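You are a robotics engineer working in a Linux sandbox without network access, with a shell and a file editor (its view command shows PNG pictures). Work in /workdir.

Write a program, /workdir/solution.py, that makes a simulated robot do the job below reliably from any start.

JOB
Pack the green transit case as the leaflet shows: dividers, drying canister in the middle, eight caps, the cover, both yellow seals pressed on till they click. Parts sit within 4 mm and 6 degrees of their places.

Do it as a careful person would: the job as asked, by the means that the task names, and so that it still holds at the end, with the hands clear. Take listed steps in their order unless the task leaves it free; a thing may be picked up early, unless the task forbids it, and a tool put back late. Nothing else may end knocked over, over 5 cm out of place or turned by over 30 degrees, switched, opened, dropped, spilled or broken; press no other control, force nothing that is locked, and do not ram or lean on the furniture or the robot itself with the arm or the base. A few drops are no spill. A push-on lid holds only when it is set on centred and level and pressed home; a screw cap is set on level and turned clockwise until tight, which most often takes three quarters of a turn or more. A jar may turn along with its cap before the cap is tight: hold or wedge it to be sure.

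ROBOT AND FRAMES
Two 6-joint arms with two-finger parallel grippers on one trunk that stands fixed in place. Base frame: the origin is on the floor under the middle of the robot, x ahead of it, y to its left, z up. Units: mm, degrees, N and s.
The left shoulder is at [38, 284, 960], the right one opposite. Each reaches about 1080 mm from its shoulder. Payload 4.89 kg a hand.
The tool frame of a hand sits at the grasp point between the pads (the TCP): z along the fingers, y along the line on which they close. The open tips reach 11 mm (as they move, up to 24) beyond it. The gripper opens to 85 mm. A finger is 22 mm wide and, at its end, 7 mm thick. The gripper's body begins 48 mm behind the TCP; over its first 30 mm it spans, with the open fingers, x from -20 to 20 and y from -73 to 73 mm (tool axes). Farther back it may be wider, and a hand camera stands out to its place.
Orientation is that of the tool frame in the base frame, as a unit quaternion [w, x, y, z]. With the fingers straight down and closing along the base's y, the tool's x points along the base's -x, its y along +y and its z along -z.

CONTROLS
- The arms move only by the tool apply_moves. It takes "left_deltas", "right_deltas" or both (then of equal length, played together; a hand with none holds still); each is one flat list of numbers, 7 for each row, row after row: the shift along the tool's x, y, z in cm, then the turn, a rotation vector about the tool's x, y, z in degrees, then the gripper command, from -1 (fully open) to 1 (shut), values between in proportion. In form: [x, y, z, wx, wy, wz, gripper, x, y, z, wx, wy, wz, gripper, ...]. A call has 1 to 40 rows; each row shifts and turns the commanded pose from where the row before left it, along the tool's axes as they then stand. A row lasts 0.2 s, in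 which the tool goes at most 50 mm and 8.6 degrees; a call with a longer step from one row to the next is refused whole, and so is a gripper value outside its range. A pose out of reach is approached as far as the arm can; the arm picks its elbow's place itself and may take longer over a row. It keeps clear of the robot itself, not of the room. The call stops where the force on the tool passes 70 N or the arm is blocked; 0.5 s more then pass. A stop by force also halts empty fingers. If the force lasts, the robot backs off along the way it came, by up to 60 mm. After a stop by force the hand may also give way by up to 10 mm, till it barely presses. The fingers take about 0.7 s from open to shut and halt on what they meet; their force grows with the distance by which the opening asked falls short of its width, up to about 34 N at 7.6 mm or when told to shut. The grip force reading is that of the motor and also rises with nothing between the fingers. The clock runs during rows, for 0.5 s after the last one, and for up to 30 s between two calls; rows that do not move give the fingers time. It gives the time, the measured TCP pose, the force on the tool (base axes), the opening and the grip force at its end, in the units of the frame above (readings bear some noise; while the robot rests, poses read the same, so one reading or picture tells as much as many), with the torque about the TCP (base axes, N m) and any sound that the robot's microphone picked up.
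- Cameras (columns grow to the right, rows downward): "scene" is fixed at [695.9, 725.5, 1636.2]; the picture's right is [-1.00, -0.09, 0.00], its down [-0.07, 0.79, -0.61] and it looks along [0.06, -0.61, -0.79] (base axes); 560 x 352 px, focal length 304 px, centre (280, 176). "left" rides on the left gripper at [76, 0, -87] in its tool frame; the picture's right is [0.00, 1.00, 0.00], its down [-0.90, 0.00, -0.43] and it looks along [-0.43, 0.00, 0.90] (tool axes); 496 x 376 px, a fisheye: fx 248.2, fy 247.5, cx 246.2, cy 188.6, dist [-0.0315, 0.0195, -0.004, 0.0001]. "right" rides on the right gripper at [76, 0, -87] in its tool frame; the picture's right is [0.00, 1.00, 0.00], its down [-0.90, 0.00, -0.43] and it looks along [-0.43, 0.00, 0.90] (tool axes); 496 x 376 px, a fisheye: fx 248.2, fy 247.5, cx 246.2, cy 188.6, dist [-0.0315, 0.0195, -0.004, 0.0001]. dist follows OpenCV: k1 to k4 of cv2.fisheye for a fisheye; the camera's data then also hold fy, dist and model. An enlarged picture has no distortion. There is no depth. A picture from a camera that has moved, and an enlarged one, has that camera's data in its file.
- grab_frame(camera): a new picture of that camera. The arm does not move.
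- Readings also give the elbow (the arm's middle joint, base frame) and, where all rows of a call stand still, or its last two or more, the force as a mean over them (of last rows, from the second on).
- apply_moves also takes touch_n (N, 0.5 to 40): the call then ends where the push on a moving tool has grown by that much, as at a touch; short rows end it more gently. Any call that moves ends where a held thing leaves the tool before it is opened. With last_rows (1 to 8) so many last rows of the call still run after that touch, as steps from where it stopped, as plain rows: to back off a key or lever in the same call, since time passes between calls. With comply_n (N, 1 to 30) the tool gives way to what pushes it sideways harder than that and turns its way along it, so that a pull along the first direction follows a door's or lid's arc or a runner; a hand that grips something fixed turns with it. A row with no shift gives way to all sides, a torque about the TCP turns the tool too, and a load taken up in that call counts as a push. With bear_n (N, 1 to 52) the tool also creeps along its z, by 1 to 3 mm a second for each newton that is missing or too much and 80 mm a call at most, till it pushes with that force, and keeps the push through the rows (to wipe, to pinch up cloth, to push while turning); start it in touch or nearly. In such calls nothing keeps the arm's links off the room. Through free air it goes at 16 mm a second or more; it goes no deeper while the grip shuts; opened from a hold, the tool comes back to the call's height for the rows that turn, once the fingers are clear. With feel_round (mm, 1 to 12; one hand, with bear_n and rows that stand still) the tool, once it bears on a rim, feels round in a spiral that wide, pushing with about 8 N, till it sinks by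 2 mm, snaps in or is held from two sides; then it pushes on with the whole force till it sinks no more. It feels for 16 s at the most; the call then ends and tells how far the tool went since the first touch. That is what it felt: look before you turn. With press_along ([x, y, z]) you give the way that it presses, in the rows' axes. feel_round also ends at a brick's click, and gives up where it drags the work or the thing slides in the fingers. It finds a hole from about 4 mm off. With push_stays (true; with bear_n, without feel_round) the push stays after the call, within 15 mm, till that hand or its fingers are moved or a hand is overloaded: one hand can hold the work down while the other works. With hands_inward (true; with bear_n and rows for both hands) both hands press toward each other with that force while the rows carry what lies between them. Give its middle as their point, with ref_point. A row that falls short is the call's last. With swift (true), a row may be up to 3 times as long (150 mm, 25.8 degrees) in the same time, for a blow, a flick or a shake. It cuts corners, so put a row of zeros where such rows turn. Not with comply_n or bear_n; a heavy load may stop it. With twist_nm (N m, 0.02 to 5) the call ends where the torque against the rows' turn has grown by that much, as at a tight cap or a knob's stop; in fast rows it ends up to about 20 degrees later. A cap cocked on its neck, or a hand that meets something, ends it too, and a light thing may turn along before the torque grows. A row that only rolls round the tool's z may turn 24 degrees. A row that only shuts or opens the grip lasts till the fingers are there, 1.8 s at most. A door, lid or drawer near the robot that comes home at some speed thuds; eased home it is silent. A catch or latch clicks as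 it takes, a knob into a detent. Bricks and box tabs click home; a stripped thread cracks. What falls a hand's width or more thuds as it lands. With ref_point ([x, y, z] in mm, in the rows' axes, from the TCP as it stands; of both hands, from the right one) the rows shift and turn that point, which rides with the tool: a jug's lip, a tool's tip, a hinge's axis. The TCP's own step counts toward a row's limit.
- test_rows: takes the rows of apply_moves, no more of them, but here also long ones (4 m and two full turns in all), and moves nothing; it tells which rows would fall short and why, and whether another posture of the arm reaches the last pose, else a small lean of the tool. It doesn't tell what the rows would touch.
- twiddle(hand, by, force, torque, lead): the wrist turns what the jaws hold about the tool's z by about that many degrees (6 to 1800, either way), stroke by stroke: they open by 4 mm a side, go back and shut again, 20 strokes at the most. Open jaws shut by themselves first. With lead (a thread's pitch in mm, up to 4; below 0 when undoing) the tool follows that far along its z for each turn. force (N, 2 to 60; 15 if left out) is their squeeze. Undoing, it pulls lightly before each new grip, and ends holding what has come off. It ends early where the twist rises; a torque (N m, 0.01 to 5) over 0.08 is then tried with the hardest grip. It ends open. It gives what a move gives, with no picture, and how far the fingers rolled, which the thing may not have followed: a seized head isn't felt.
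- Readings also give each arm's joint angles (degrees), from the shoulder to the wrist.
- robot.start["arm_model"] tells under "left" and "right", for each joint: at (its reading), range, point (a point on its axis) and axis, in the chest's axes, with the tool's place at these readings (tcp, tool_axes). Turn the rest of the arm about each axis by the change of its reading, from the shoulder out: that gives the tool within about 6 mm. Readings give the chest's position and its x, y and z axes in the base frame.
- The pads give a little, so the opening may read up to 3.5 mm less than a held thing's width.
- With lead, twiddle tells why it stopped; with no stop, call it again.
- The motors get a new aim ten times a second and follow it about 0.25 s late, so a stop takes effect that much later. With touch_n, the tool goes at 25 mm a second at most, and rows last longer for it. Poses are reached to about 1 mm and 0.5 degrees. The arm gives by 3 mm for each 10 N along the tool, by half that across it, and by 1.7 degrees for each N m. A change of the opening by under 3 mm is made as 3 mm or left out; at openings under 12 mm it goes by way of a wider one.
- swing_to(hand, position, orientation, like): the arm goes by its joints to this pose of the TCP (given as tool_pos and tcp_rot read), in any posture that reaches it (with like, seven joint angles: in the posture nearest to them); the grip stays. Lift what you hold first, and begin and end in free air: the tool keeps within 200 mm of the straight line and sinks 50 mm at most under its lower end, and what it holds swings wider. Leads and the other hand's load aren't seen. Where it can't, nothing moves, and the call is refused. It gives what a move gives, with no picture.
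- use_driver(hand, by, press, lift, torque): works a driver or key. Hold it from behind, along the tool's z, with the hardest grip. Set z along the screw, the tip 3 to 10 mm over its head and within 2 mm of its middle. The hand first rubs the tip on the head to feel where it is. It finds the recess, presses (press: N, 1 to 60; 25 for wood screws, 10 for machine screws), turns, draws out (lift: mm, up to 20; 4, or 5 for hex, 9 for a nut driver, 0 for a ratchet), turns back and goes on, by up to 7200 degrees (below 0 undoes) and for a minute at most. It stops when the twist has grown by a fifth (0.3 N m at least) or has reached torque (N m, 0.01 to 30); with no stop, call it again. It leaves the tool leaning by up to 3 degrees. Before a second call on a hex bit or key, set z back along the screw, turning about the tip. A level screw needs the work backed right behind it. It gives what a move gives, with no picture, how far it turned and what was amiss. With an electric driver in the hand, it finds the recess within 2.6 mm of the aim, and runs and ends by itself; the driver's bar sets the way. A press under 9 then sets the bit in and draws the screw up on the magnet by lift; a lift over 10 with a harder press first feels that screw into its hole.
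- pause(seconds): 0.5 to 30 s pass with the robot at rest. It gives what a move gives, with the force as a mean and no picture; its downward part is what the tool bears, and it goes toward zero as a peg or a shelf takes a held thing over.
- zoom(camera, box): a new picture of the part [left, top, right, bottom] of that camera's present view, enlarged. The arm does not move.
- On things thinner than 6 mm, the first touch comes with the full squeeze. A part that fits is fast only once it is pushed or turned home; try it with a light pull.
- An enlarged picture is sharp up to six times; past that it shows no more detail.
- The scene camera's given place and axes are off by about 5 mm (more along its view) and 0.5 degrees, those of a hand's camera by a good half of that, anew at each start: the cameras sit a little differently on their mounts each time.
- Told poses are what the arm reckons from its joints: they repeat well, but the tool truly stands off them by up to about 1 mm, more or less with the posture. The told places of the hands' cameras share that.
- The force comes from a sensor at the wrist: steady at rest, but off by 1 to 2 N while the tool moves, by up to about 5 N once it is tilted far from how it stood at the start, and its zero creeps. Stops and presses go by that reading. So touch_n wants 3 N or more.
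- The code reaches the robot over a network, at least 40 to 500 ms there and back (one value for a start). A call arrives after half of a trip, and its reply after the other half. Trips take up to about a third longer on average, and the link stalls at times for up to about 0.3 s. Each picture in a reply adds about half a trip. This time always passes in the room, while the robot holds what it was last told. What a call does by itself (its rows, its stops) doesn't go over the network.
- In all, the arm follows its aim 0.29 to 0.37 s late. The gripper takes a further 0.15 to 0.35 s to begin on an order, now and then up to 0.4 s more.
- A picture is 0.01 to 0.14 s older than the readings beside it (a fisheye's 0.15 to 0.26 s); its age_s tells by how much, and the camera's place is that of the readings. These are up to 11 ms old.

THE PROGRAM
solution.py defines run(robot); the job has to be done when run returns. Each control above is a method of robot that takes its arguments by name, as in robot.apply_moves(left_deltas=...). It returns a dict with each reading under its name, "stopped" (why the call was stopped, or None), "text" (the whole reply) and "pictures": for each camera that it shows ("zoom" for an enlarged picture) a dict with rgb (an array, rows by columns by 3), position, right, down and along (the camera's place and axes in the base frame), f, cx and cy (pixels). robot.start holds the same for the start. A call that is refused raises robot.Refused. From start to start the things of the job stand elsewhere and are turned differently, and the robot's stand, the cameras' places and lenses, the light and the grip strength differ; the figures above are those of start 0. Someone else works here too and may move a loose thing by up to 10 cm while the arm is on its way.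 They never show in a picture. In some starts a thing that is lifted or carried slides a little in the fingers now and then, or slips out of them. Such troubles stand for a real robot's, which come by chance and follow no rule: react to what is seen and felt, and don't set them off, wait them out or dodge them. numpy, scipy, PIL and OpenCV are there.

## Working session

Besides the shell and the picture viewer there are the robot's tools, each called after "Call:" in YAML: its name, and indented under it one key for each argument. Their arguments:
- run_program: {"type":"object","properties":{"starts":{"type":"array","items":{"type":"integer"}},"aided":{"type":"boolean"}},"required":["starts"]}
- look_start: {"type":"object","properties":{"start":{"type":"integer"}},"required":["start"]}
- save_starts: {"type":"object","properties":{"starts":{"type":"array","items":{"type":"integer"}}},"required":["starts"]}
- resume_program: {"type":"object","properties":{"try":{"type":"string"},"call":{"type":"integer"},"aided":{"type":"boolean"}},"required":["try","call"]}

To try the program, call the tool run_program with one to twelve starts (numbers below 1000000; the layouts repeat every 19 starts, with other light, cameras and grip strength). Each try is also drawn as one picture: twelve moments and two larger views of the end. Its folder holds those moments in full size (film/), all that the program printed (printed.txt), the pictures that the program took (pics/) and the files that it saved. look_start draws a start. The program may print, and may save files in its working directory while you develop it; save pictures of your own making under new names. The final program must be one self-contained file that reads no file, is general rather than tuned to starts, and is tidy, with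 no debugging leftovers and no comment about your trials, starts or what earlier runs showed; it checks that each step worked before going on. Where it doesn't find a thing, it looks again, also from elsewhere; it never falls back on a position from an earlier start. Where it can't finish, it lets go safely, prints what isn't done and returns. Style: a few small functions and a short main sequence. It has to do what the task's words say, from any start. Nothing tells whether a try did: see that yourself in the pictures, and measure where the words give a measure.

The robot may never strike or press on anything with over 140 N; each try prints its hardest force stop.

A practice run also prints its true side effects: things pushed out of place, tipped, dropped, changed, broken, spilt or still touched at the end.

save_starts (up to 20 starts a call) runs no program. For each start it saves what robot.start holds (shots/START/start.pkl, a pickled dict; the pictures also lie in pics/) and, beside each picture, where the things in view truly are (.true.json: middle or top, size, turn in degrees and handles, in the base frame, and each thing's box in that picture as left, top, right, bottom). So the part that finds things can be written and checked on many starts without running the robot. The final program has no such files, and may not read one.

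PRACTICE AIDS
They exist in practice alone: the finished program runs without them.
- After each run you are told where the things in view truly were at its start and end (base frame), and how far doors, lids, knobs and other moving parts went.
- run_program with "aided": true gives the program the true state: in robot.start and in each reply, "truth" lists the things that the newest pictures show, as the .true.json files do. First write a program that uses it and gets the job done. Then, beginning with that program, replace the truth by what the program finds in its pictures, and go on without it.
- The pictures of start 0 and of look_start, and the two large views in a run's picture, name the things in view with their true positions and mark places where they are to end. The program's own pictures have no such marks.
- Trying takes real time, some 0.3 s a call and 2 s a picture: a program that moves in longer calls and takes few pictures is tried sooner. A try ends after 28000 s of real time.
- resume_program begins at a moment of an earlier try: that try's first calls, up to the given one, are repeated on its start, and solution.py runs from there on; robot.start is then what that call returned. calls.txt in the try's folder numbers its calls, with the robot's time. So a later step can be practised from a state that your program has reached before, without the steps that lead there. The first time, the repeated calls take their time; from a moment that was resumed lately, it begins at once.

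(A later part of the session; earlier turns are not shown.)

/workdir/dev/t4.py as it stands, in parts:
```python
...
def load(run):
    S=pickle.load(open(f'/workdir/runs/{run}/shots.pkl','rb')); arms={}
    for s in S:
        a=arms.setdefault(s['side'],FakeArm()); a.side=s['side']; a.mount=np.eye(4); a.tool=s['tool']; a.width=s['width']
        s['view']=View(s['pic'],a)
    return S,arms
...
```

```bash
cd /workdir; ls; ls dev runs; cat dev/p1.py
```

```text
dev
pics
runs
shots
solution.py
start0
dev:
a.png
b.png
base.py
c.png
col.py
fit.py
m.py
mont.py
motion.py
mounts.pkl
p1.py
s0_left.png
s0_right.png
s0_scene.png
sc0.png
sc1.png
sc2.png
t1.py
t2.py
t3.py
t4.py
tri.py
vis.py

runs:
002_start1
003_start6
004_start6
005_start6
006_start1
006_start13
006_start4
"""Pack the transit case: dividers, drying canister, eight caps, cover and two seals."""
from itertools import product

import cv2
import numpy as np
from scipy.spatial import ConvexHull
from scipy.spatial.transform import Rotation

BENCH = 740.0                               # height of the bench top
CARRY = BENCH + 98                          # hand and load stay above this on their way
AREA = (560, 1100, -640, 540)               # part of the bench that is searched: x from, to, y from, to
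UP = np.array([0.0, 0.0, 1.0])
EYE = np.array([76.0, 0.0, -87.0])          # the hand camera in the tool frame


class Trouble(Exception):
    """A step did not work out as planned."""


# ---------------------------------------------------------------- geometry

def unit(v):
    return v / np.linalg.norm(v, axis=-1, keepdims=True)


def pose(position=(0, 0, 0), turn=(0, 0, 0)):
    """A 4 x 4 pose from a position and a rotation vector in degrees."""
    matrix = np.eye(4)
    matrix[:3, :3] = Rotation.from_rotvec(turn, degrees=True).as_matrix()
    matrix[:3, 3] = position
    return matrix


def raised(place, height):
    return pose(height * UP) @ place


def moved(place, points):
    return points @ place[:3, :3].T + place[:3, 3]


def apart(a, b):
    return np.linalg.norm(a[:3, 3] - b[:3, 3])


def box(x, y, z):
    return np.array(list(product(x, y, z)), float)


def lathe(*profile):
    """Corners of a round body from (radius, height) pairs."""
    a = np.radians(np.arange(0, 360, 10))
    return np.vstack([np.column_stack([r * np.cos(a), r * np.sin(a), np.full(a.size, z)]) for r, z in profile])


class Solid:
    """A convex piece of one colour."""

    def __init__(self, colour, *corners):
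        self.colour, self.corners = colour, np.vstack(corners)
        self.hull = ConvexHull(self.corners)
        self.faces = np.unique(self.hull.equations.round(4), axis=0)

    def distance(self, points):
        return (points @ self.faces[:, :3].T + self.faces[:, 3]).max(-1)

    def entry(self, eye, points):
        """Where the rays from the eye enter the solid: 1 is at the point, inf is a miss."""
        slope = (points - eye) @ self.faces[:, :3].T
        t = -(self.faces[:, :3] @ eye + self.faces[:, 3] + 0.15) / np.where(slope == 0, 1e-9, slope)
        first, last = np.where(slope < 0, t, 0).max(1), np.where(slope >= 0, t, np.inf).min(1)
        return np.where(first < last, first, np.inf)

    def surface(self, count):
        """Points spread over the surface, with their normals."""
        random = np.random.default_rng(0)
        a, b, c = self.corners[self.hull.simplices].transpose(1, 0, 2)
        area = np.linalg.norm(np.cross(b - a, c - a), axis=1)
        i = np.searchsorted(np.cumsum(area) / area.sum(), (np.arange(count) + 0.5) / count)
        w = random.dirichlet([1, 1, 1], count)
        return w[:, :1] * a[i] + w[:, 1:2] * b[i] + w[:, 2:] * c[i], self.hull.equations[i, :3]

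    def edges(self, count):
        """Points spread along the edges, each with a normal between those of the two faces."""
        random = np.random.default_rng(0)
        face, side = np.indices(self.hull.neighbors.shape).reshape(2, -1)
        n, m = self.hull.equations[face, :3], self.hull.equations[self.hull.neighbors[face, side], :3]
        a, b = (self.corners[self.hull.simplices[face, (side + k) % 3]] for k in (1, 2))
        weight = np.linalg.norm(b - a, axis=1) * np.linalg.norm(n - m, axis=1)
        i = np.searchsorted(np.cumsum(weight) / weight.sum(), (np.arange(count) + 0.5) / count)
        s, t = random.random((2, count, 1))
        return a[i] * s + b[i] * (1 - s), unit(n[i] * t + m[i] * (1 - t))


def fingers(width):
    """Pads, links and palm of the gripper in the tool frame."""
    y, z = width / 2, np.interp(width, [20, 42, 65, 85], [24, 22.1, 18, 11])
    pad = [box((-11, 11), (y, y + 7), (z,)), box((-11, 11), (y, y + 13), (z - 38,))]
    link = [box((-14, 14), (y, y + 27), (z - 36,)), box((-20, 20), (min(y, 12), min(y + 52, 73)), (-52, -78))]
    both = [Solid("black", *(c * [1, side, 1] for c in piece)) for piece in (pad, link) for side in (1, -1)]
    return both + [Solid("black", box((-20, 20), (-40, 40), (-48, -78)))]


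def hand_points(width):
    """Points all over the hand, its camera and the wrist, in the tool frame."""
    camera = Solid("black", moved(pose(EYE, (0, -25, 0)), box((-24, 24), (-24, 24), (-30, 3))))
    wrist = Solid("black", lathe((40, -72), (66, -105), (66, -290)))
    return np.vstack([p for s in [*fingers(width), camera, wrist] for p in (s.edges(70)[0], s.surface(40)[0])])


# ---------------------------------------------------------------- the parts

class Kind:
    """Shape of a part, standing on its origin, and how it is gripped.

    turns: the turns about its upright axis that leave it the same.
    grip: the width between the pads and the height down to which they may reach.
    mouth: how far above its seat the part first meets the case.
    """

    def __init__(self, name, solids, turns, grip=None, mouth=None, bulk=None):
        self.name, self.solids, self.turns, self.grip, self.mouth = name, solids, turns, grip, mouth
        self.bulk = bulk or solids
        self.round = len(turns) > 2
        self.corners = np.vstack([s.corners for s in solids])
        self.middle = (self.corners.min(0) + self.corners.max(0)) / 2
        self.skin = {colour: self.spread([s for s in solids if s.colour == colour], Solid.surface, 90, 1)
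                     for colour in {s.colour for s in solids}}
        self.halo = self.spread(solids, Solid.edges, 400, 6)

    def spread(self, solids, sampler, count, gap):
        """Points with normals on those solids that lie clear of the rest of the part."""
        total = sum(s.hull.area for s in solids)
        points, normals = map(np.vstack, zip(*(sampler(s, int(count * s.hull.area / total) + 8) for s in solids)))
        keep = np.min([s.distance(points + gap * normals) for s in self.solids], axis=0) > 0.6 * gap
        order = np.random.default_rng(0).permutation(np.flatnonzero(keep))
        return (points + (gap - 1) * normals)[order], normals[order]


def divider(colour, mouth):
    ends = box((-65.5, 65.5), (-1.5, 1.5), (0, 43.5)), box((-63.5, 63.5), (-1.5, 1.5), (46,))
    return Kind(colour + " divider", [Solid(colour, *ends)], HALF_TURNS, (3, 26), mouth)


HALF_TURNS, ANY_TURN = (0, 180), range(0, 360, 15)
LUGS = [Solid("green", box((69 * s, 104.5 * s), (-13.9, 13.9), (48.2, 52))) for s in (1, -1)]
WALLS = [Solid("green", moved(pose(turn=a * UP), box((66.5, 70.5), (-70.5, 70.5), (0, 52)))) for a in (0, 90, 180, 270)]
PINS = [Solid("white", lathe((3, 52), (3, 71)) + [95 * s, 0, 0]) for s in (1, -1)]
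CASE = Kind("case", [Solid("green", box((-69.9, 69.9), (-69.9, 69.9), (0, 52.1))), *LUGS], HALF_TURNS,
            bulk=WALLS + LUGS + PINS)
COVER = Kind("cover", [Solid("green", box((-70.1, 70.1), (-70.1, 70.1), (0, 36.1))),
                       Solid("black", box((-34.6, 34.6), (-7.8, 7.8), (36.1, 58.8))),
                       *(Solid("green", box((69 * s, 104.7 * s), (-14.1, 14.1), (0, 2.6))) for s in (1, -1))],
             HALF_TURNS, (16, 41), 19)
BROWN, WHITE = divider("brown", 48), divider("white", 48)
CANISTER = Kind("canister", [Solid("white", lathe((18, 0), (18, 15))), Solid("orange", lathe((18, 15), (18, 37))),
                             Solid("white", lathe((18, 37), (18, 52))), Solid("orange", lathe((18, 52), (18, 57.5))),
                             Solid("orange", lathe((8.6, 57.5), (8.6, 74), (7.6, 75.5)))], ANY_TURN, (17.5, 61), 48)
CAP = Kind("cap", [Solid("green", lathe((17.3, 0), (18, 0.7), (18, 35))), Solid("white", lathe((18.3, 35), (18.3, 42.5))),
                   Solid("green", lathe((18, 42.5), (18, 48), (17.1, 53.5), (13.9, 59), (10, 61.8))),
                   Solid("white", lathe((7.1, 61.8), (7.1, 76.5), (6.2, 77.5)))], ANY_TURN, (14.5, 65), 48)
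SEAL = Kind("seal", [Solid("yellow", lathe((8.1, 0), (8.1, 16), (6, 18)))], ANY_TURN, (16.5, 4), 16)

# The leaflet's steps: which part goes where, in the frame of the case (x runs along its lugs).
LEAFLET = ([(BROWN, pose((0, y, 4))) for y in (22.5, -22.5)]
           + [(WHITE, pose((x, 0, 4), 90 * UP)) for x in (22.5, -22.5)]
           + [(CANISTER, pose((0, 0, 4)))]
           + [(CAP, pose((x, y, 4))) for x, y in product((45, 0, -45), repeat=2) if x or y]
           + [(COVER, pose((0, 0, 52)))]
           + [(SEAL, pose((x, 0, 55))) for x in (95, -95)])


class Thing:
    def __init__(self, kind, place):
        self.kind, self.place = kind, place

    def distance(self, points):
        local = moved(np.linalg.inv(self.place), points)
        return np.min([s.distance(local) for s in self.kind.bulk], axis=0)

    def middle(self):
        return moved(self.place, self.kind.middle)


# ---------------------------------------------------------------- seeing

# Shades of each colour against that of the bench: log(red / green), log(blue / green), brightness.
PALETTE = {"bench": [(0, 0, 1.0), (0, 0, 0.55)],
           "green": [(0.1, -0.42, 0.7), (0.08, -0.55, 0.33), (0.07, -0.3, 0.3), (0.12, -0.35, 0.52), (0.02, -0.2, 0.24)],
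           "white": [(0.19, -0.18, 1.35), (0.19, -0.18, 0.8)],
           "black": [(0.18, -0.13, 0.33), (0.18, -0.13, 0.15)],
           "orange": [(0.62, -0.72, 1.1), (0.8, -0.75, 0.55), (0.95, -0.9, 0.3)],
           "brown": [(0.45, -0.5, 1.0), (0.48, -0.55, 0.5)],
           "yellow": [(0.35, -1.05, 1.4), (0.35, -1.3, 0.9)]}


def colour_maps(rgb):
    """For each colour of the palette, how likely each pixel is to have it."""
    red, green, blue = np.log(rgb).transpose(2, 0, 1)
    cost = np.array([np.min([((red - green - r) / 0.06) ** 2 + ((blue - green - b) / 0.08) ** 2
                             + ((green - np.log(g)) / 0.25) ** 2 for r, b, g in shades], axis=0)
                     for shades in PALETTE.values()], np.float32)
    chance = np.exp(-0.5 * (cost - cost.min(0)))
    return dict(zip(PALETTE, chance / chance.sum(0)))


def sample(image, pixels):
    flat = pixels.reshape(-1, 2).astype(np.float32)
    grid = np.resize(flat, (len(flat) // 2000 + 1, 2000, 2))
    values = cv2.remap(image, grid, None, cv2.INTER_LINEAR).reshape(-1, *image.shape[2:])
    return values[:len(flat)].reshape(*pixels.shape[:-1], *image.shape[2:])


class View:
    """A picture of a hand camera, with its colours sorted and the hand itself masked out."""

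    def __init__(self, picture, arm):
        self.lens, self.arm = picture, arm
        axes = np.column_stack([picture[k] for k in ("right", "down", "along")])
        self.told = pose(picture["position"], Rotation.from_matrix(axes).as_rotvec(degrees=True))
        rgb = picture["rgb"].astype(np.float32) + 4
        self.clear = np.zeros(rgb.shape[:2], np.uint8)
        cv2.circle(self.clear, (int(picture["cx"]), int(picture["cy"])), 246, 1, -1)
        self.clear[:4] = self.clear[:, :4] = self.clear[:, -4:] = 0
        self.clear = self.without(fingers(arm.width), arm.tool)
        ground = self.pixels(box(range(*AREA[:2], 8), range(*AREA[2:], 8), (BENCH,)))
        shades = sample(rgb, ground)[sample(self.clear, ground) > 0]
        blue = np.log(shades[:, 2] / shades[:, 0])
        self.rgb = rgb / np.median(shades[blue > np.percentile(blue, 85) - 0.12], axis=0)
        self.colours = colour_maps(self.rgb)

    def camera(self):
        return self.told @ self.arm.mount

    def pixels(self, points, camera=None):
        camera = self.camera() if camera is None else camera
        x, y, z = np.moveaxis((points - camera[:3, 3]) @ camera[:3, :3], -1, 0)
        radius = np.hypot(x, y) + 1e-9
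        angle = np.arctan2(radius, z)
        scale = angle * np.polyval([*self.lens["dist"][::-1], 1], np.minimum(angle, 1.3) ** 2) / radius
        return np.stack([self.lens["f"] * scale * x + self.lens["cx"] - 0.5,
                         self.lens["fy"] * scale * y + self.lens["cy"] - 0.5], axis=-1)

    def without(self, solids, place):
        """The mask of usable pixels, less those that these solids cover."""
        covered = np.zeros_like(self.clear)
        for solid in solids:
            pixels = self.pixels(moved(place, solid.corners))
            cv2.fillConvexPoly(covered, cv2.convexHull(pixels.round().astype(np.int32)), 1)
        return self.clear * (1 - cv2.dilate(covered, np.ones((9, 9), np.uint8)))


def likeness(kind, turned, positions, views, count=None):
    """How well the part, so turned, explains the pictures at each position (0 to 1)."""
    groups = [(*pair, [colour], False) for colour, pair in kind.skin.items()]
    if count is None:
        groups.append((*kind.halo, list(kind.skin)[:1] if len(kind.skin) == 1 else [kind.solids[-2].colour], True))
    score = np.ones(len(positions))
    for points, normals, colours, outside in groups:
        points = positions[:, None] + moved(turned, points[:count])
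        normals = normals[:count] @ turned[:3, :3].T
        hits, seen = 0, 1.0 if count else 4.0
        for view in views:
            facing = (unit(view.camera()[:3, 3] - points) * normals).sum(-1)
            pixels = view.pixels(points)
            weight = sample(view.clear, pixels) * (abs(facing) < 0.15 if outside else np.maximum(facing, 0))
            match = sum(sample(view.colours[c], pixels) for c in colours)
            hits, seen = hits + (weight * (1 - match if outside else match)).sum(1), seen + weight.sum(1)
        score *= hits / seen
    return score ** (1 / len(groups))


def outline(kind, place, view, clear, reach):
    """Points on the part's visible edges: each with the pixel where the picture has that edge, the edge's
    normal there and whether it was found."""
    camera = np.linalg.inv(place) @ view.camera()
    rows = [np.zeros((0, 8))]
    for solid in kind.solids:
        local = moved(np.linalg.inv(camera), solid.corners)
        if local[:, 2].min() < 5:
            continue
        ring = solid.corners[ConvexHull(local[:, :2] / local[:, 2:]).vertices]
        ring = np.vstack([ring, ring[:1]])
        run = np.r_[0, np.cumsum(np.linalg.norm(np.diff(view.pixels(ring, camera), axis=0), axis=1))]
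        at = np.arange(0, run[-1], 2.0)
        points = np.array([[np.interp(at + d, run, c, period=run[-1]) for c in ring.T] for d in (-1.5, 0, 1.5)])
        before, pixels, after = view.pixels(points.transpose(0, 2, 1), camera)
        points = points[1].T
        entries = np.array([s.entry(camera[:3, 3], points) if s is not solid else at + 1e9 for s in kind.solids])
        behind = np.array([s.colour == solid.colour and s is not solid for s in kind.solids])[entries.argmin(0)]
        keep = (entries.min(0) > 1) & ~behind & (sample(clear, pixels) > 0)
        keep &= np.linalg.norm(before + after - 2 * pixels, axis=1) < 0.6
        normals = unit(after - before) @ [[0, -1], [1, 0]]
        rows.append(np.column_stack([points[keep], *find_edge(view, solid.colour, pixels[keep], normals[keep], reach)]))
    return np.vstack(rows)


def find_edge(view, colour, pixels, normals, reach):
    """Search along each normal for the step at which the colour ends."""
    s = np.arange(-reach - 2, reach + 2.1, 0.5)
    line = pixels[:, None] + s[:, None] * normals[:, None]
    rgb, own = sample(view.rgb, line), sample(view.colours[colour], line)
    step = np.linalg.norm(rgb[:, 2:] - rgb[:, :-2], axis=2)
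    left, middle, right = step[:, 2:-4], step[:, 3:-3], step[:, 4:-2]
    ends = own[:, :-8] * (1 - own[:, 8:])
    score = (middle >= np.maximum(left, right)) * (ends > 0.3) * ends * np.sqrt(middle) / (1 + (s[4:-4] / reach) ** 2)
    best = np.arange(len(pixels)), score.argmax(1)
    offset = (s[4:-4] + 0.25 * (right - left) / (2 * middle - left - right + 1e-9).clip(1e-9))[best]
    return pixels + offset.clip(-reach, reach)[:, None] * normals, normals, score[best] > 0.08


def fit(kind, place, views, slack, reaches=(8, 4, 2, 2), pivot=None, hiders=(), calibrate=None):
    """Lay the part's edges onto those in the pictures. Gives its place and the share of edges that agree.

    slack: how far it may shift (mm) and turn (degrees) along the axes of the pivot.
    calibrate: an arm whose camera mount is worked out along with the place.
    """
    pivot = place if pivot is None else pivot
    slack = np.r_[slack, [3, 3, 3, 0.35, 0.35, 0.35] if calibrate else np.zeros(6)]
    scales = np.diag(slack)[slack > 0]
    masks = [np.min([v.clear, *(v.without(t.kind.solids, t.place) for t in hiders)], axis=0) for v in views]

    def solution(u):
        change = u @ scales
        return pivot @ pose(change[:3], change[3:6]) @ np.linalg.inv(pivot) @ place, pose(change[6:9], change[9:])

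    def misfit(u):
        where, mount = solution(u)
        cameras = [v.told @ mount if calibrate else v.camera() for v in views]
        return np.concatenate([((v.pixels(moved(where, e[:, :3]), c) - e[:, 3:5]) * e[:, 5:7]).sum(1)
                               for v, c, e in zip(views, cameras, edges)])

    u = np.zeros(len(scales))
    for reach in reaches:
        edges = [outline(kind, solution(u)[0], v, mask, reach) for v, mask in zip(views, masks)]
        total = sum(map(len, edges))
        edges = [e[e[:, 7] > 0] for e in edges]
        for _ in range(4):
            r = misfit(u)
            jacobian = np.array([(misfit(u + 1e-3 * d) - r) / 1e-3 for d in np.eye(len(u))])
            weighted = jacobian / (1 + (4 * r / reach) ** 2)
            u = u - np.linalg.solve(weighted @ jacobian.T + np.eye(len(u)), weighted @ r + u)
        if calibrate:
            calibrate.mount = solution(u)[1]
    return solution(u)[0], (abs(misfit(u)) < 1.2).sum() / (total + 5)


def standing(kind):
    """The ways in which the part may stand on the bench."""
    if kind.round:
        return [pose(z * UP) for z in ((0, 6) if kind is not SEAL else (0,))]
    return [pose((4 if kind in (BROWN, WHITE) else 0) * UP, a * UP) for a in range(0, 180, 6)]


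def detect(kind, views, rests, area=AREA, most=1):
    """Search the area for the part. Gives (score, place) pairs, the best first."""
    step = 8 if kind in (CASE, COVER) else 4
    grid = box(np.arange(*area[:2], step), np.arange(*area[2:], step), (BENCH,))
    pixels = [v.pixels(grid + moved(rests[0], kind.middle)[2] * UP) for v in views]
    seen = sum(sample(v.clear, p) for v, p in zip(views, pixels))
    match = sum(sample(v.clear * v.colours[c], p) for v, p in zip(views, pixels) for c in kind.skin)
    grid = grid[match > 0.5 * seen]
    found = []
    for rest in rests if len(grid) else ():
        centred = pose(moved(rest, kind.middle) * [-1, -1, 0]) @ rest
        rough = likeness(kind, centred, grid, views, 24)
        good = grid[np.argsort(-rough)[:max(min((rough > 0.3).sum(), 1500), 1)]]
        found += [(s, p, centred) for s, p in zip(likeness(kind, centred, good, views), good) if s > 0.3]
    best = []
    for score, position, rest in sorted(found, key=lambda f: -f[0]):
        if len(best) < most and all(np.linalg.norm(position - b[1]) > 30 for b in best):
            best.append((score, position, rest))
    return [(score, pose(position) @ rest) for score, position, rest in best]
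```

```bash
cd /workdir; cat dev/motion.py; cat dev/t4.py; cat solution.py; cat dev/m.py
```

```text
import numpy as np, cv2, pickle
from scipy.spatial.transform import Rotation

UP = np.array([0.0, 0.0, 1.0])
EYE = np.array([76.0, 0.0, -87.0])
def unit(v): return v / np.linalg.norm(v, axis=-1, keepdims=True)
def pose(position=(0, 0, 0), turn=(0, 0, 0)):
    T = np.eye(4); T[:3, :3] = Rotation.from_rotvec(turn, degrees=True).as_matrix(); T[:3, 3] = position
    return T
class Arm:
    def __init__(self, robot, side):
        self.robot, self.side = robot, side
        self.inward = 1 if side == "right" else -1
        self.base = np.add(robot.start["chest position"], robot.start["arm_model"][side]["point"][0])
        self.opening = 85
        self.read(robot.start)
    def read(self, reply):
        self.reply = reply
        w, x, y, z = reply[self.side + "_tcp_rot"]
        self.tool = pose(reply[self.side + "_tool_pos"], Rotation.from_quat([x, y, z, w]).as_rotvec(degrees=True))
        self.width = reply[self.side + "_width"]
        return reply
    def wrist(self, position, along):
        w = position - 242 * along - self.base
        pan = np.arctan2(w[1], w[0]) - self.inward * np.arcsin(134 / np.hypot(w[0], w[1]))
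        normal = np.array([-np.sin(pan), np.cos(pan), 0])
        link = unit(np.cross(along, normal))
        w = w - 100 * link
        return 817 - np.linalg.norm(w - normal * (w @ normal)), -link
    def roll(self, T):
        zero = self.wrist(T[:3, 3], T[:3, 2])[1]
        return np.degrees(np.arctan2(np.cross(zero, T[:3, 0]) @ T[:3, 2], zero @ T[:3, 0]))
    def pointing(self, position, along, roll):
        x = Rotation.from_rotvec(along * roll, degrees=True).apply(self.wrist(position, along)[1])
        T = pose(position); T[:3, :3] = np.column_stack([x, np.cross(along, x), along])
        return T
    def lean(self, point, tilt, swing=0):
        a = np.arctan2(*(point - self.base)[1::-1]) + np.radians(swing); t = np.radians(tilt)
        return np.array([np.cos(a) * np.sin(t), np.sin(a) * np.sin(t), -np.cos(t)])
    def viewing(self, point, distance, tilt, roll, swing=0):
        point = np.array(point, float)
        along = self.lean(point, tilt, swing); eye = point - distance * along
        T = self.pointing(eye, along, roll)
        for _ in range(4): T = self.pointing(eye - T[:3, :3] @ EYE, along, roll)
        return T
    def go(self, goal, step=45, settle=2, **options):
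        start = self.tool
        r0, r1 = self.roll(start), self.roll(goal)
        n = max(np.linalg.norm(goal[:3, 3] - start[:3, 3]) / step, 1)
        while True:
            s = np.linspace(0, 1, int(np.ceil(n)) + 1)
            path = [self.pointing(start[:3, 3] * (1 - k) + goal[:3, 3] * k, unit(start[:3, 2] * (1 - k) + goal[:3, 2] * k), r0 * (1 - k) + r1 * k) for k in s]
            steps = np.array([np.linalg.inv(a) @ b for a, b in zip(path, path[1:])])
            turns = Rotation.from_matrix(steps[:, :3, :3]).as_rotvec(degrees=True)
            worst = np.linalg.norm(turns, axis=1).max()
            if worst <= 8.4: break
            n = np.ceil(n) * worst / 8.3
        rows = np.vstack([np.hstack([steps[:, :3, 3] / 10, turns]), np.zeros((settle, 6))])
        rows = np.hstack([rows, np.full((len(rows), 1), 1 - self.opening / 42.5)])
        for i in range(0, len(rows), 40):
            r = self.read(self.robot.apply_moves(**{self.side + "_deltas": rows[i:i + 40].ravel().tolist()}, **options))
            if r["stopped"]: break
        return r
from p1 import *
import pickle,time,sys
np.set_printoptions(precision=2,suppress=True,linewidth=200)
class FakeArm: pass
def load(run):
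    S=pickle.load(open(f'/workdir/runs/{run}/shots.pkl','rb')); arms={}
    for s in S:
        a=arms.setdefault(s['side'],FakeArm()); a.side=s['side']; a.mount=np.eye(4); a.tool=s['tool']; a.width=s['width']
        s['view']=View(s['pic'],a)
    return S,arms
def show(T): return np.r_[T[:3,3],Rotation.from_matrix(T[:3,:3]).as_euler('xyz',degrees=True)]
NAME={CASE:'transit case',COVER:'transit case cover',BROWN:'brown divider',WHITE:'white divider',CAP:'white-banded cap',CANISTER:'drying canister',SEAL:'yellow seal'}
def truth(th,name): return [pose([*t['centre'][:2],t['foot_top_z'][0]],[0,0,t['yaw']]) for t in th if t['name']==name]
if __name__=='__main__':
  for run in ('006_start1','006_start4','006_start13'):
    S,arms=load(run); V=[s['view'] for s in S if s['tag']=='survey']
    for kind,n in((COVER,1),(CASE,1),(BROWN,2),(WHITE,2),(CANISTER,1),(CAP,8),(SEAL,2)):
        t=time.time(); R=detect(kind,V,standing(kind),most=n+2); tr=truth(S[0]['truth'],NAME[kind])
        print(kind.name,round(time.time()-t,1),' '.join('%.2f/%.2f(%d)'%(s,fit(kind,T,V,[5,5,0,0,0,0 if kind.round else 4],(6,3,2))[1],min(apart(T,x) for x in tr)) for s,T in R))
import numpy as np, cv2, pickle
from scipy.spatial.transform import Rotation

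UP = np.array([0.0, 0.0, 1.0])
EYE = np.array([76.0, 0.0, -87.0])
def unit(v): return v / np.linalg.norm(v, axis=-1, keepdims=True)
def pose(position=(0, 0, 0), turn=(0, 0, 0)):
    T = np.eye(4); T[:3, :3] = Rotation.from_rotvec(turn, degrees=True).as_matrix(); T[:3, 3] = position
    return T
class Arm:
    def __init__(self, robot, side):
        self.robot, self.side = robot, side
        self.inward = 1 if side == "right" else -1
        self.base = np.add(robot.start["chest position"], robot.start["arm_model"][side]["point"][0])
        self.opening = 85
        self.read(robot.start)
    def read(self, reply):
        self.reply = reply
        w, x, y, z = reply[self.side + "_tcp_rot"]
        self.tool = pose(reply[self.side + "_tool_pos"], Rotation.from_quat([x, y, z, w]).as_rotvec(degrees=True))
        self.width = reply[self.side + "_width"]
        return reply
    def wrist(self, position, along):
        w = position - 242 * along - self.base
        pan = np.arctan2(w[1], w[0]) - self.inward * np.arcsin(134 / np.hypot(w[0], w[1]))
        normal = np.array([-np.sin(pan), np.cos(pan), 0])
        link = unit(np.cross(along, normal))
        w = w - 100 * link
        return 817 - np.linalg.norm(w - normal * (w @ normal)), -link
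    def roll(self, T):
        zero = self.wrist(T[:3, 3], T[:3, 2])[1]
        return np.degrees(np.arctan2(np.cross(zero, T[:3, 0]) @ T[:3, 2], zero @ T[:3, 0]))
    def pointing(self, position, along, roll):
        x = Rotation.from_rotvec(along * roll, degrees=True).apply(self.wrist(position, along)[1])
        T = pose(position); T[:3, :3] = np.column_stack([x, np.cross(along, x), along])
        return T
    def lean(self, point, tilt, swing=0):
        a = np.arctan2(*(point - self.base)[1::-1]) + np.radians(swing); t = np.radians(tilt)
        return np.array([np.cos(a) * np.sin(t), np.sin(a) * np.sin(t), -np.cos(t)])
    def viewing(self, point, distance, tilt, roll, swing=0):
        point = np.array(point, float)
        along = self.lean(point, tilt, swing); eye = point - distance * along
        T = self.pointing(eye, along, roll)
        for _ in range(4): T = self.pointing(eye - T[:3, :3] @ EYE, along, roll)
        return T
    def go(self, goal, step=45, settle=2, **options):
        start = self.tool
        r0, r1 = self.roll(start), self.roll(goal)
        n = max(np.linalg.norm(goal[:3, 3] - start[:3, 3]) / step, 1)
        while True:
            s = np.linspace(0, 1, int(np.ceil(n)) + 1)
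            path = [self.pointing(start[:3, 3] * (1 - k) + goal[:3, 3] * k, unit(start[:3, 2] * (1 - k) + goal[:3, 2] * k), r0 * (1 - k) + r1 * k) for k in s]
            steps = np.array([np.linalg.inv(a) @ b for a, b in zip(path, path[1:])])
            turns = Rotation.from_matrix(steps[:, :3, :3]).as_rotvec(degrees=True)
            worst = np.linalg.norm(turns, axis=1).max()
            if worst <= 8.4: break
            n = np.ceil(n) * worst / 8.3
        rows = np.vstack([np.hstack([steps[:, :3, 3] / 10, turns]), np.zeros((settle, 6))])
        rows = np.hstack([rows, np.full((len(rows), 1), 1 - self.opening / 42.5)])
        for i in range(0, len(rows), 40):
            r = self.read(self.robot.apply_moves(**{self.side + "_deltas": rows[i:i + 40].ravel().tolist()}, **options))
            if r["stopped"]: break
        return r
def run(robot):
    np.set_printoptions(precision=1,suppress=True)
    L,R=Arm(robot,'left'),Arm(robot,'right'); shots=[]
    th=robot.start['truth']
    find=lambda n:[np.array(t['centre']) for t in th if t['name']==n]
    case=find('transit case')[0]+[0,0,15]; cover=find('transit case cover')[0]
    def shot(A,T,tag):
        slack=A.wrist(T[:3,3],T[:3,2])[0]
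        if slack<5: print('skip',tag,slack); return
        r=A.go(T)
        p=robot.grab_frame(camera=A.side)['pictures'][A.side]
        shots.append(dict(tag=tag,side=A.side,tool=A.tool,width=A.width,pic=p,truth=r.get('truth')))
        print(tag,A.side,round(slack),A.tool[:3,3]-T[:3,3],round(A.roll(A.tool),1),r[A.side+'_joint angles'][6],r['stopped'],'short' in r['text'])
    def park(A): A.go(A.pointing(np.array([480,-A.inward*480,1080.]),-UP,0))
    park(L); park(R)
    for A,ys in((R,(-450,-200)),(L,(380,150,-50))):
        for y in ys: shot(A,A.viewing([830,y,740],480,12,0),'survey')
        for d,tilt,roll,sw in ((230,25,0,0),(230,25,-90,0),(230,15,-170,0),(330,20,-90,0),(330,30,0,0),(330,20,90,0),(230,15,170,0),(230,25,90,0),(200,30,45,-30),(200,30,-45,30)):
            shot(A,A.viewing(case,d,tilt,roll,sw),'case')
        if A is L:
            rack=np.mean(find('brown divider')+find('white divider'),0)
            for roll in (0,-90,90): shot(A,A.viewing(rack,260,10,roll),'rack')
            for roll in (90,0): shot(A,A.viewing(cover,230,20,roll),'cover')
        else:
            for p in find('white-banded cap')[:2]+find('drying canister')+find('yellow seal'):
                for roll in (0,):
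                    along=A.lean(p,20); shot(A,A.pointing(np.array([p[0],p[1],900.])-20*along,along,roll),'near')
        A.go(pose([0,0,80])@A.tool) if A is R else None
        park(A)
    pickle.dump(shots,open('shots.pkl','wb'))
import sys,cv2,numpy as np
# m.py out cols scale files...
out,cols,sc=sys.argv[1],int(sys.argv[2]),float(sys.argv[3])
ims=[]
for f in sys.argv[4:]:
    flip=f.endswith('@'); im=cv2.imread(f.rstrip('@'))
    if flip: im=im[::-1,::-1].copy()
    im=cv2.resize(im,None,fx=sc,fy=sc,interpolation=cv2.INTER_CUBIC if sc>=1 else cv2.INTER_AREA)
    cv2.putText(im,f.split('/')[-1],(3,12),0,0.4,(0,255,255),1); ims.append(im)
h=max(i.shape[0] for i in ims); w=max(i.shape[1] for i in ims)
rows=(len(ims)+cols-1)//cols
M=np.zeros((rows*h,cols*w,3),np.uint8)
for k,i in enumerate(ims): M[k//cols*h:k//cols*h+i.shape[0],k%cols*w:k%cols*w+i.shape[1]]=i
cv2.imwrite(out,M)
```

View /workdir/start0/pics/000_scene.png

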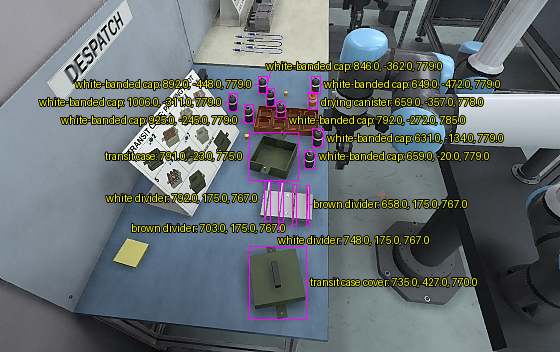

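```bash
cd /workdir; ls runs/006_start1 runs/006_start1/pics | head -60; python3 dev/m.py dev/a.png 3 1 $(ls runs/006_start1/pics/*right.png | head -3) $(ls runs/006_start1/pics/*left.png | head -3); python3 - <<'E'
import json,glob
t=json.load(open(glob.glob('/workdir/shots/0/pics/*scene.true.json')[0]))
print(json.dumps(t)[:3000])
E
```

```text
runs/006_start1:
calls.txt
film
film.png
pics
printed.txt
shots.pkl
solution.py

runs/006_start1/pics:
000_left.json
000_left.png
000_right.json
000_right.png
000_scene.json
000_scene.png
005_right.json
005_right.png
008_right.json
008_right.png
010_right.json
010_right.png
013_right.json
013_right.png
015_right.json
015_right.png
018_right.json
018_right.png
020_right.json
020_right.png
023_right.json
023_right.png
025_right.json
025_right.png
028_right.json
028_right.png
030_right.json
030_right.png
033_right.json
033_right.png
035_right.json
035_right.png
038_right.json
038_right.png
040_right.json
040_right.png
043_right.json
043_right.png
048_left.json
048_left.png
051_left.json
051_left.png
053_left.json
053_left.png
056_left.json
056_left.png
058_left.json
058_left.png
061_left.json
061_left.png
{"time_s": 0.0, "things": [{"name": "transit case", "centre": [791.0, -23.0, 775.0], "size": [210.0, 141.0, 71.0], "yaw": 77.0, "tilt": 0, "foot_top_z": [740.0, 811.0], "box": [249, 132, 298, 180]}, {"name": "brown divider", "centre": [658.0, 175.0, 767.0], "size": [131.0, 3.0, 46.0], "yaw": -90.0, "tilt": 0, "foot_top_z": [744.0, 790.0], "box": [306, 185, 309, 225]}, {"name": "brown divider", "centre": [703.0, 175.0, 767.0], "size": [131.0, 3.0, 46.0], "yaw": -90.0, "tilt": 0, "foot_top_z": [744.0, 790.0], "box": [292, 184, 296, 224]}, {"name": "white divider", "centre": [748.0, 175.0, 767.0], "size": [131.0, 3.0, 46.0], "yaw":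 -90.0, "tilt": 0, "foot_top_z": [744.0, 790.0], "box": [278, 182, 283, 222]}, {"name": "white divider", "centre": [792.0, 175.0, 767.0], "size": [131.0, 3.0, 46.0], "yaw": -90.0, "tilt": 0, "foot_top_z": [744.0, 790.0], "box": [264, 181, 270, 221]}, {"name": "white-banded cap", "centre": [659.0, -20.0, 779.0], "size": [37.0, 36.0, 78.0], "yaw": 171.0, "tilt": 0, "foot_top_z": [740.0, 818.0], "box": [304, 150, 315, 168]}, {"name": "white-banded cap", "centre": [631.0, -134.0, 779.0], "size": [37.0, 36.0, 78.0], "yaw": -77.0, "tilt": 0, "foot_top_z": [740.0, 818.0], "box": [312, 128, 323, 147]}, {"name": "white-banded cap", "centre": [892.0, -448.0, 779.0], "size": [37.0, 36.0, 78.0], "yaw": -19.0, "tilt": 0, "foot_top_z": [740.0, 818.0], "box": [258, 76, 267, 93]}, {"name": "white-banded cap", "centre": [649.0, -472.0, 779.0], "size": [37.0, 36.0, 78.0], "yaw": 95.0, "tilt": 0, "foot_top_z": [740.0, 818.0], "box": [311, 76, 320, 93]}, {"name": "white-banded cap", "centre": [846.0, -362.0, 779.0], "size": [37.0, 36.0, 78.0], "yaw": -23.0, "tilt": 0, "foot_top_z": [740.0, 818.0], "box": [266, 88, 274, 106]}, {"name": "white-banded cap", "centre": [792.0, -272.0, 785.0], "size": [37.0, 36.0, 78.0], "yaw": -90.0, "tilt": 0, "foot_top_z": [746.0, 824.0], "box": [276, 101, 285, 117]}, {"name": "white-banded cap", "centre": [1006.0, -311.0, 779.0], "size": [37.0, 36.0, 78.0], "yaw": 44.0, "tilt": 0, "foot_top_z": [740.0, 818.0], "box": [228, 93, 237, 111]}, {"name": "white-banded cap", "centre": [925.0, -245.0, 779.0], "size": [37.0, 36.0, 78.0], "yaw": -126.0, "tilt": 0, "foot_top_z": [740.0, 818.0], "box": [244, 104, 253, 123]}, {"name": "drying canister", "centre": [659.0, -357.0, 778.0], "size": [36.0, 36.0, 76.0], "yaw": 6.0, "tilt": 0, "foot_top_z": [740.0, 816.0], "box":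 [308, 92, 317, 109]}, {"name": "transit case cover", "centre": [735.0, 427.0, 770.0], "size": [210.0, 141.0, 60.0], "yaw": 106.0, "tilt": 0, "foot_top_z": [740.0, 800.0], "box": [249, 246, 306, 319]}, {"name": "yellow seal", "centre": [915.0, -134.0, 749.0], "size": [17.0, 17.0, 18.0], "yaw": -173.0, "tilt": 0, "foot_top_z": [740.0, 758.0]}]}
```

```bash
cd /workdir; python3 dev/m.py dev/a.png 3 1 runs/006_start1/pics/005_right.png runs/006_start1/pics/008_right.png runs/006_start1/pics/048_left.png runs/006_start1/pics/051_left.png runs/006_start4/pics/05[0-3]_left.png runs/006_start13/pics/05[0-3]_left.png; python3 - <<'E'
import json,glob
for s in range(19):
    t=json.load(open(glob.glob(f'/workdir/shots/{s}/pics/*scene.true.json')[0]))['things']
    g=lambda n:[(round(x['centre'][0]),round(x['centre'][1]),round(x['yaw'])) for x in t if x['name']==n]
    print(s,'case',g('transit case'),'cov',g('transit case cover'),'br',g('brown divider'),'wh',g('white divider'),'can',g('drying canister'),'seal',g('yellow seal'))
E
```

```text
0 case [(791, -23, 77)] cov [(735, 427, 106)] br [(658, 175, -90), (703, 175, -90)] wh [(748, 175, -90), (792, 175, -90)] can [(659, -357, 6)] seal [(915, -134, -173)]
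1 case [(770, -30, -102)] cov [(866, 386, 57)] br [(658, 175, -90), (703, 175, -90)] wh [(748, 175, -90), (792, 175, -90)] can [(669, -409, -165)] seal [(832, -402, 4)]
2 case [(856, -99, -92)] cov [(844, 354, -60)] br [(708, 125, -90), (752, 125, -90)] wh [(797, 125, -90), (842, 125, -90)] can [(1017, -219, 149)] seal [(911, -418, -10)]
3 case [(756, -79, -79)] cov [(756, 349, 44)] br [(657, 125, -90), (702, 125, -90)] wh [(747, 125, -90), (792, 125, -90)] can [(780, -562, -36)] seal [(760, -502, -57)]
4 case [(892, -47, -88)] cov [(944, 407, -177)] br [(757, 175, -90), (802, 175, -90)] wh [(847, 175, -90), (892, 175, -90)] can [(859, -491, 7)] seal [(747, -46, 115)]
5 case [(849, -86, -83)] cov [(816, 306, -175)] br [(707, 125, -90), (752, 125, -90)] wh [(797, 125, -90), (842, 125, -90)] can [(916, -479, -104)] seal [(723, 29, 91)]
6 case [(806, -15, -91)] cov [(903, 343, 91)] br [(658, 175, -90), (703, 175, -90)] wh [(748, 175, -90), (793, 175, -90)] can [(879, -435, 46)] seal [(711, -436, 100)]
7 case [(785, -30, -90)] cov [(796, 391, 156)] br [(657, 175, -90), (702, 175, -90)] wh [(747, 175, -90), (792, 175, -90)] can [(853, -457, 37)] seal [(922, -426, 161)]
8 case [(768, -27, -93)] cov [(735, 365, -86)] br [(658, 175, -90), (703, 175, -90)] wh [(748, 175, -90), (792, 175, -90)] can [(789, -425, -105)] seal [(654, -39, 75)]
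9 case [(821, -98, -88)] cov [(809, 382, 26)] br [(658, 125, -90), (703, 125, -90)] wh [(748, 125, -90), (792, 125, -90)] can [(873, -500, -164)] seal [(813, -515, 107)]
10 case [(785, -30, -90)] cov [(816, 407, -109)] br [(658, 175, -90), (703, 175, -90)] wh [(748, 175, -90), (793, 175, -90)] can [(922, -388, 168)] seal [(597, -279, -97)]
11 case [(778, -142, -94)] cov [(837, 284, -25)] br [(658, 75, -90), (703, 75, -90)] wh [(748, 75, -90), (792, 75, -90)] can [(867, -525, 35)] seal [(752, -443, -116)]
12 case [(817, -25, -93)] cov [(778, 402, -166)] br [(708, 175, -90), (753, 175, -90)] wh [(798, 175, -90), (843, 175, -90)] can [(726, -520, -12)] seal [(745, -351, -42)]
13 case [(811, -5, -168)] cov [(794, 333, 3)] br [(658, 175, -90), (703, 175, -90)] wh [(748, 175, -90), (793, 175, -90)] can [(661, -430, 26)] seal [(753, -434, 167)]
14 case [(795, -102, -14)] cov [(799, 324, 163)] br [(708, 125, -90), (752, 125, -90)] wh [(797, 125, -90), (842, 125, -90)] can [(758, -510, 68)] seal [(872, -416, 26)]
15 case [(894, -30, 105)] cov [(894, 381, -159)] br [(707, 175, -90), (752, 175, -90)] wh [(797, 175, -90), (842, 175, -90)] can [(760, -352, 30)] seal [(922, -398, 175)]
16 case [(835, -30, -90)] cov [(926, 371, 18)] br [(707, 175, -90), (752, 175, -90)] wh [(797, 175, -90), (842, 175, -90)] can [(885, -354, -159)] seal [(739, -391, -103)]
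17 case [(790, -47, 10)] cov [(881, 369, 53)] br [(658, 125, -90), (703, 125, -90)] wh [(748, 125, -90), (793, 125, -90)] can [(731, -182, 48)] seal [(832, -184, -21)]
18 case [(836, -32, -94)] cov [(889, 393, -136)] br [(708, 175, -90), (752, 175, -90)] wh [(797, 175, -90), (842, 175, -90)] can [(969, -421, 164)] seal [(828, -398, 41)]
```

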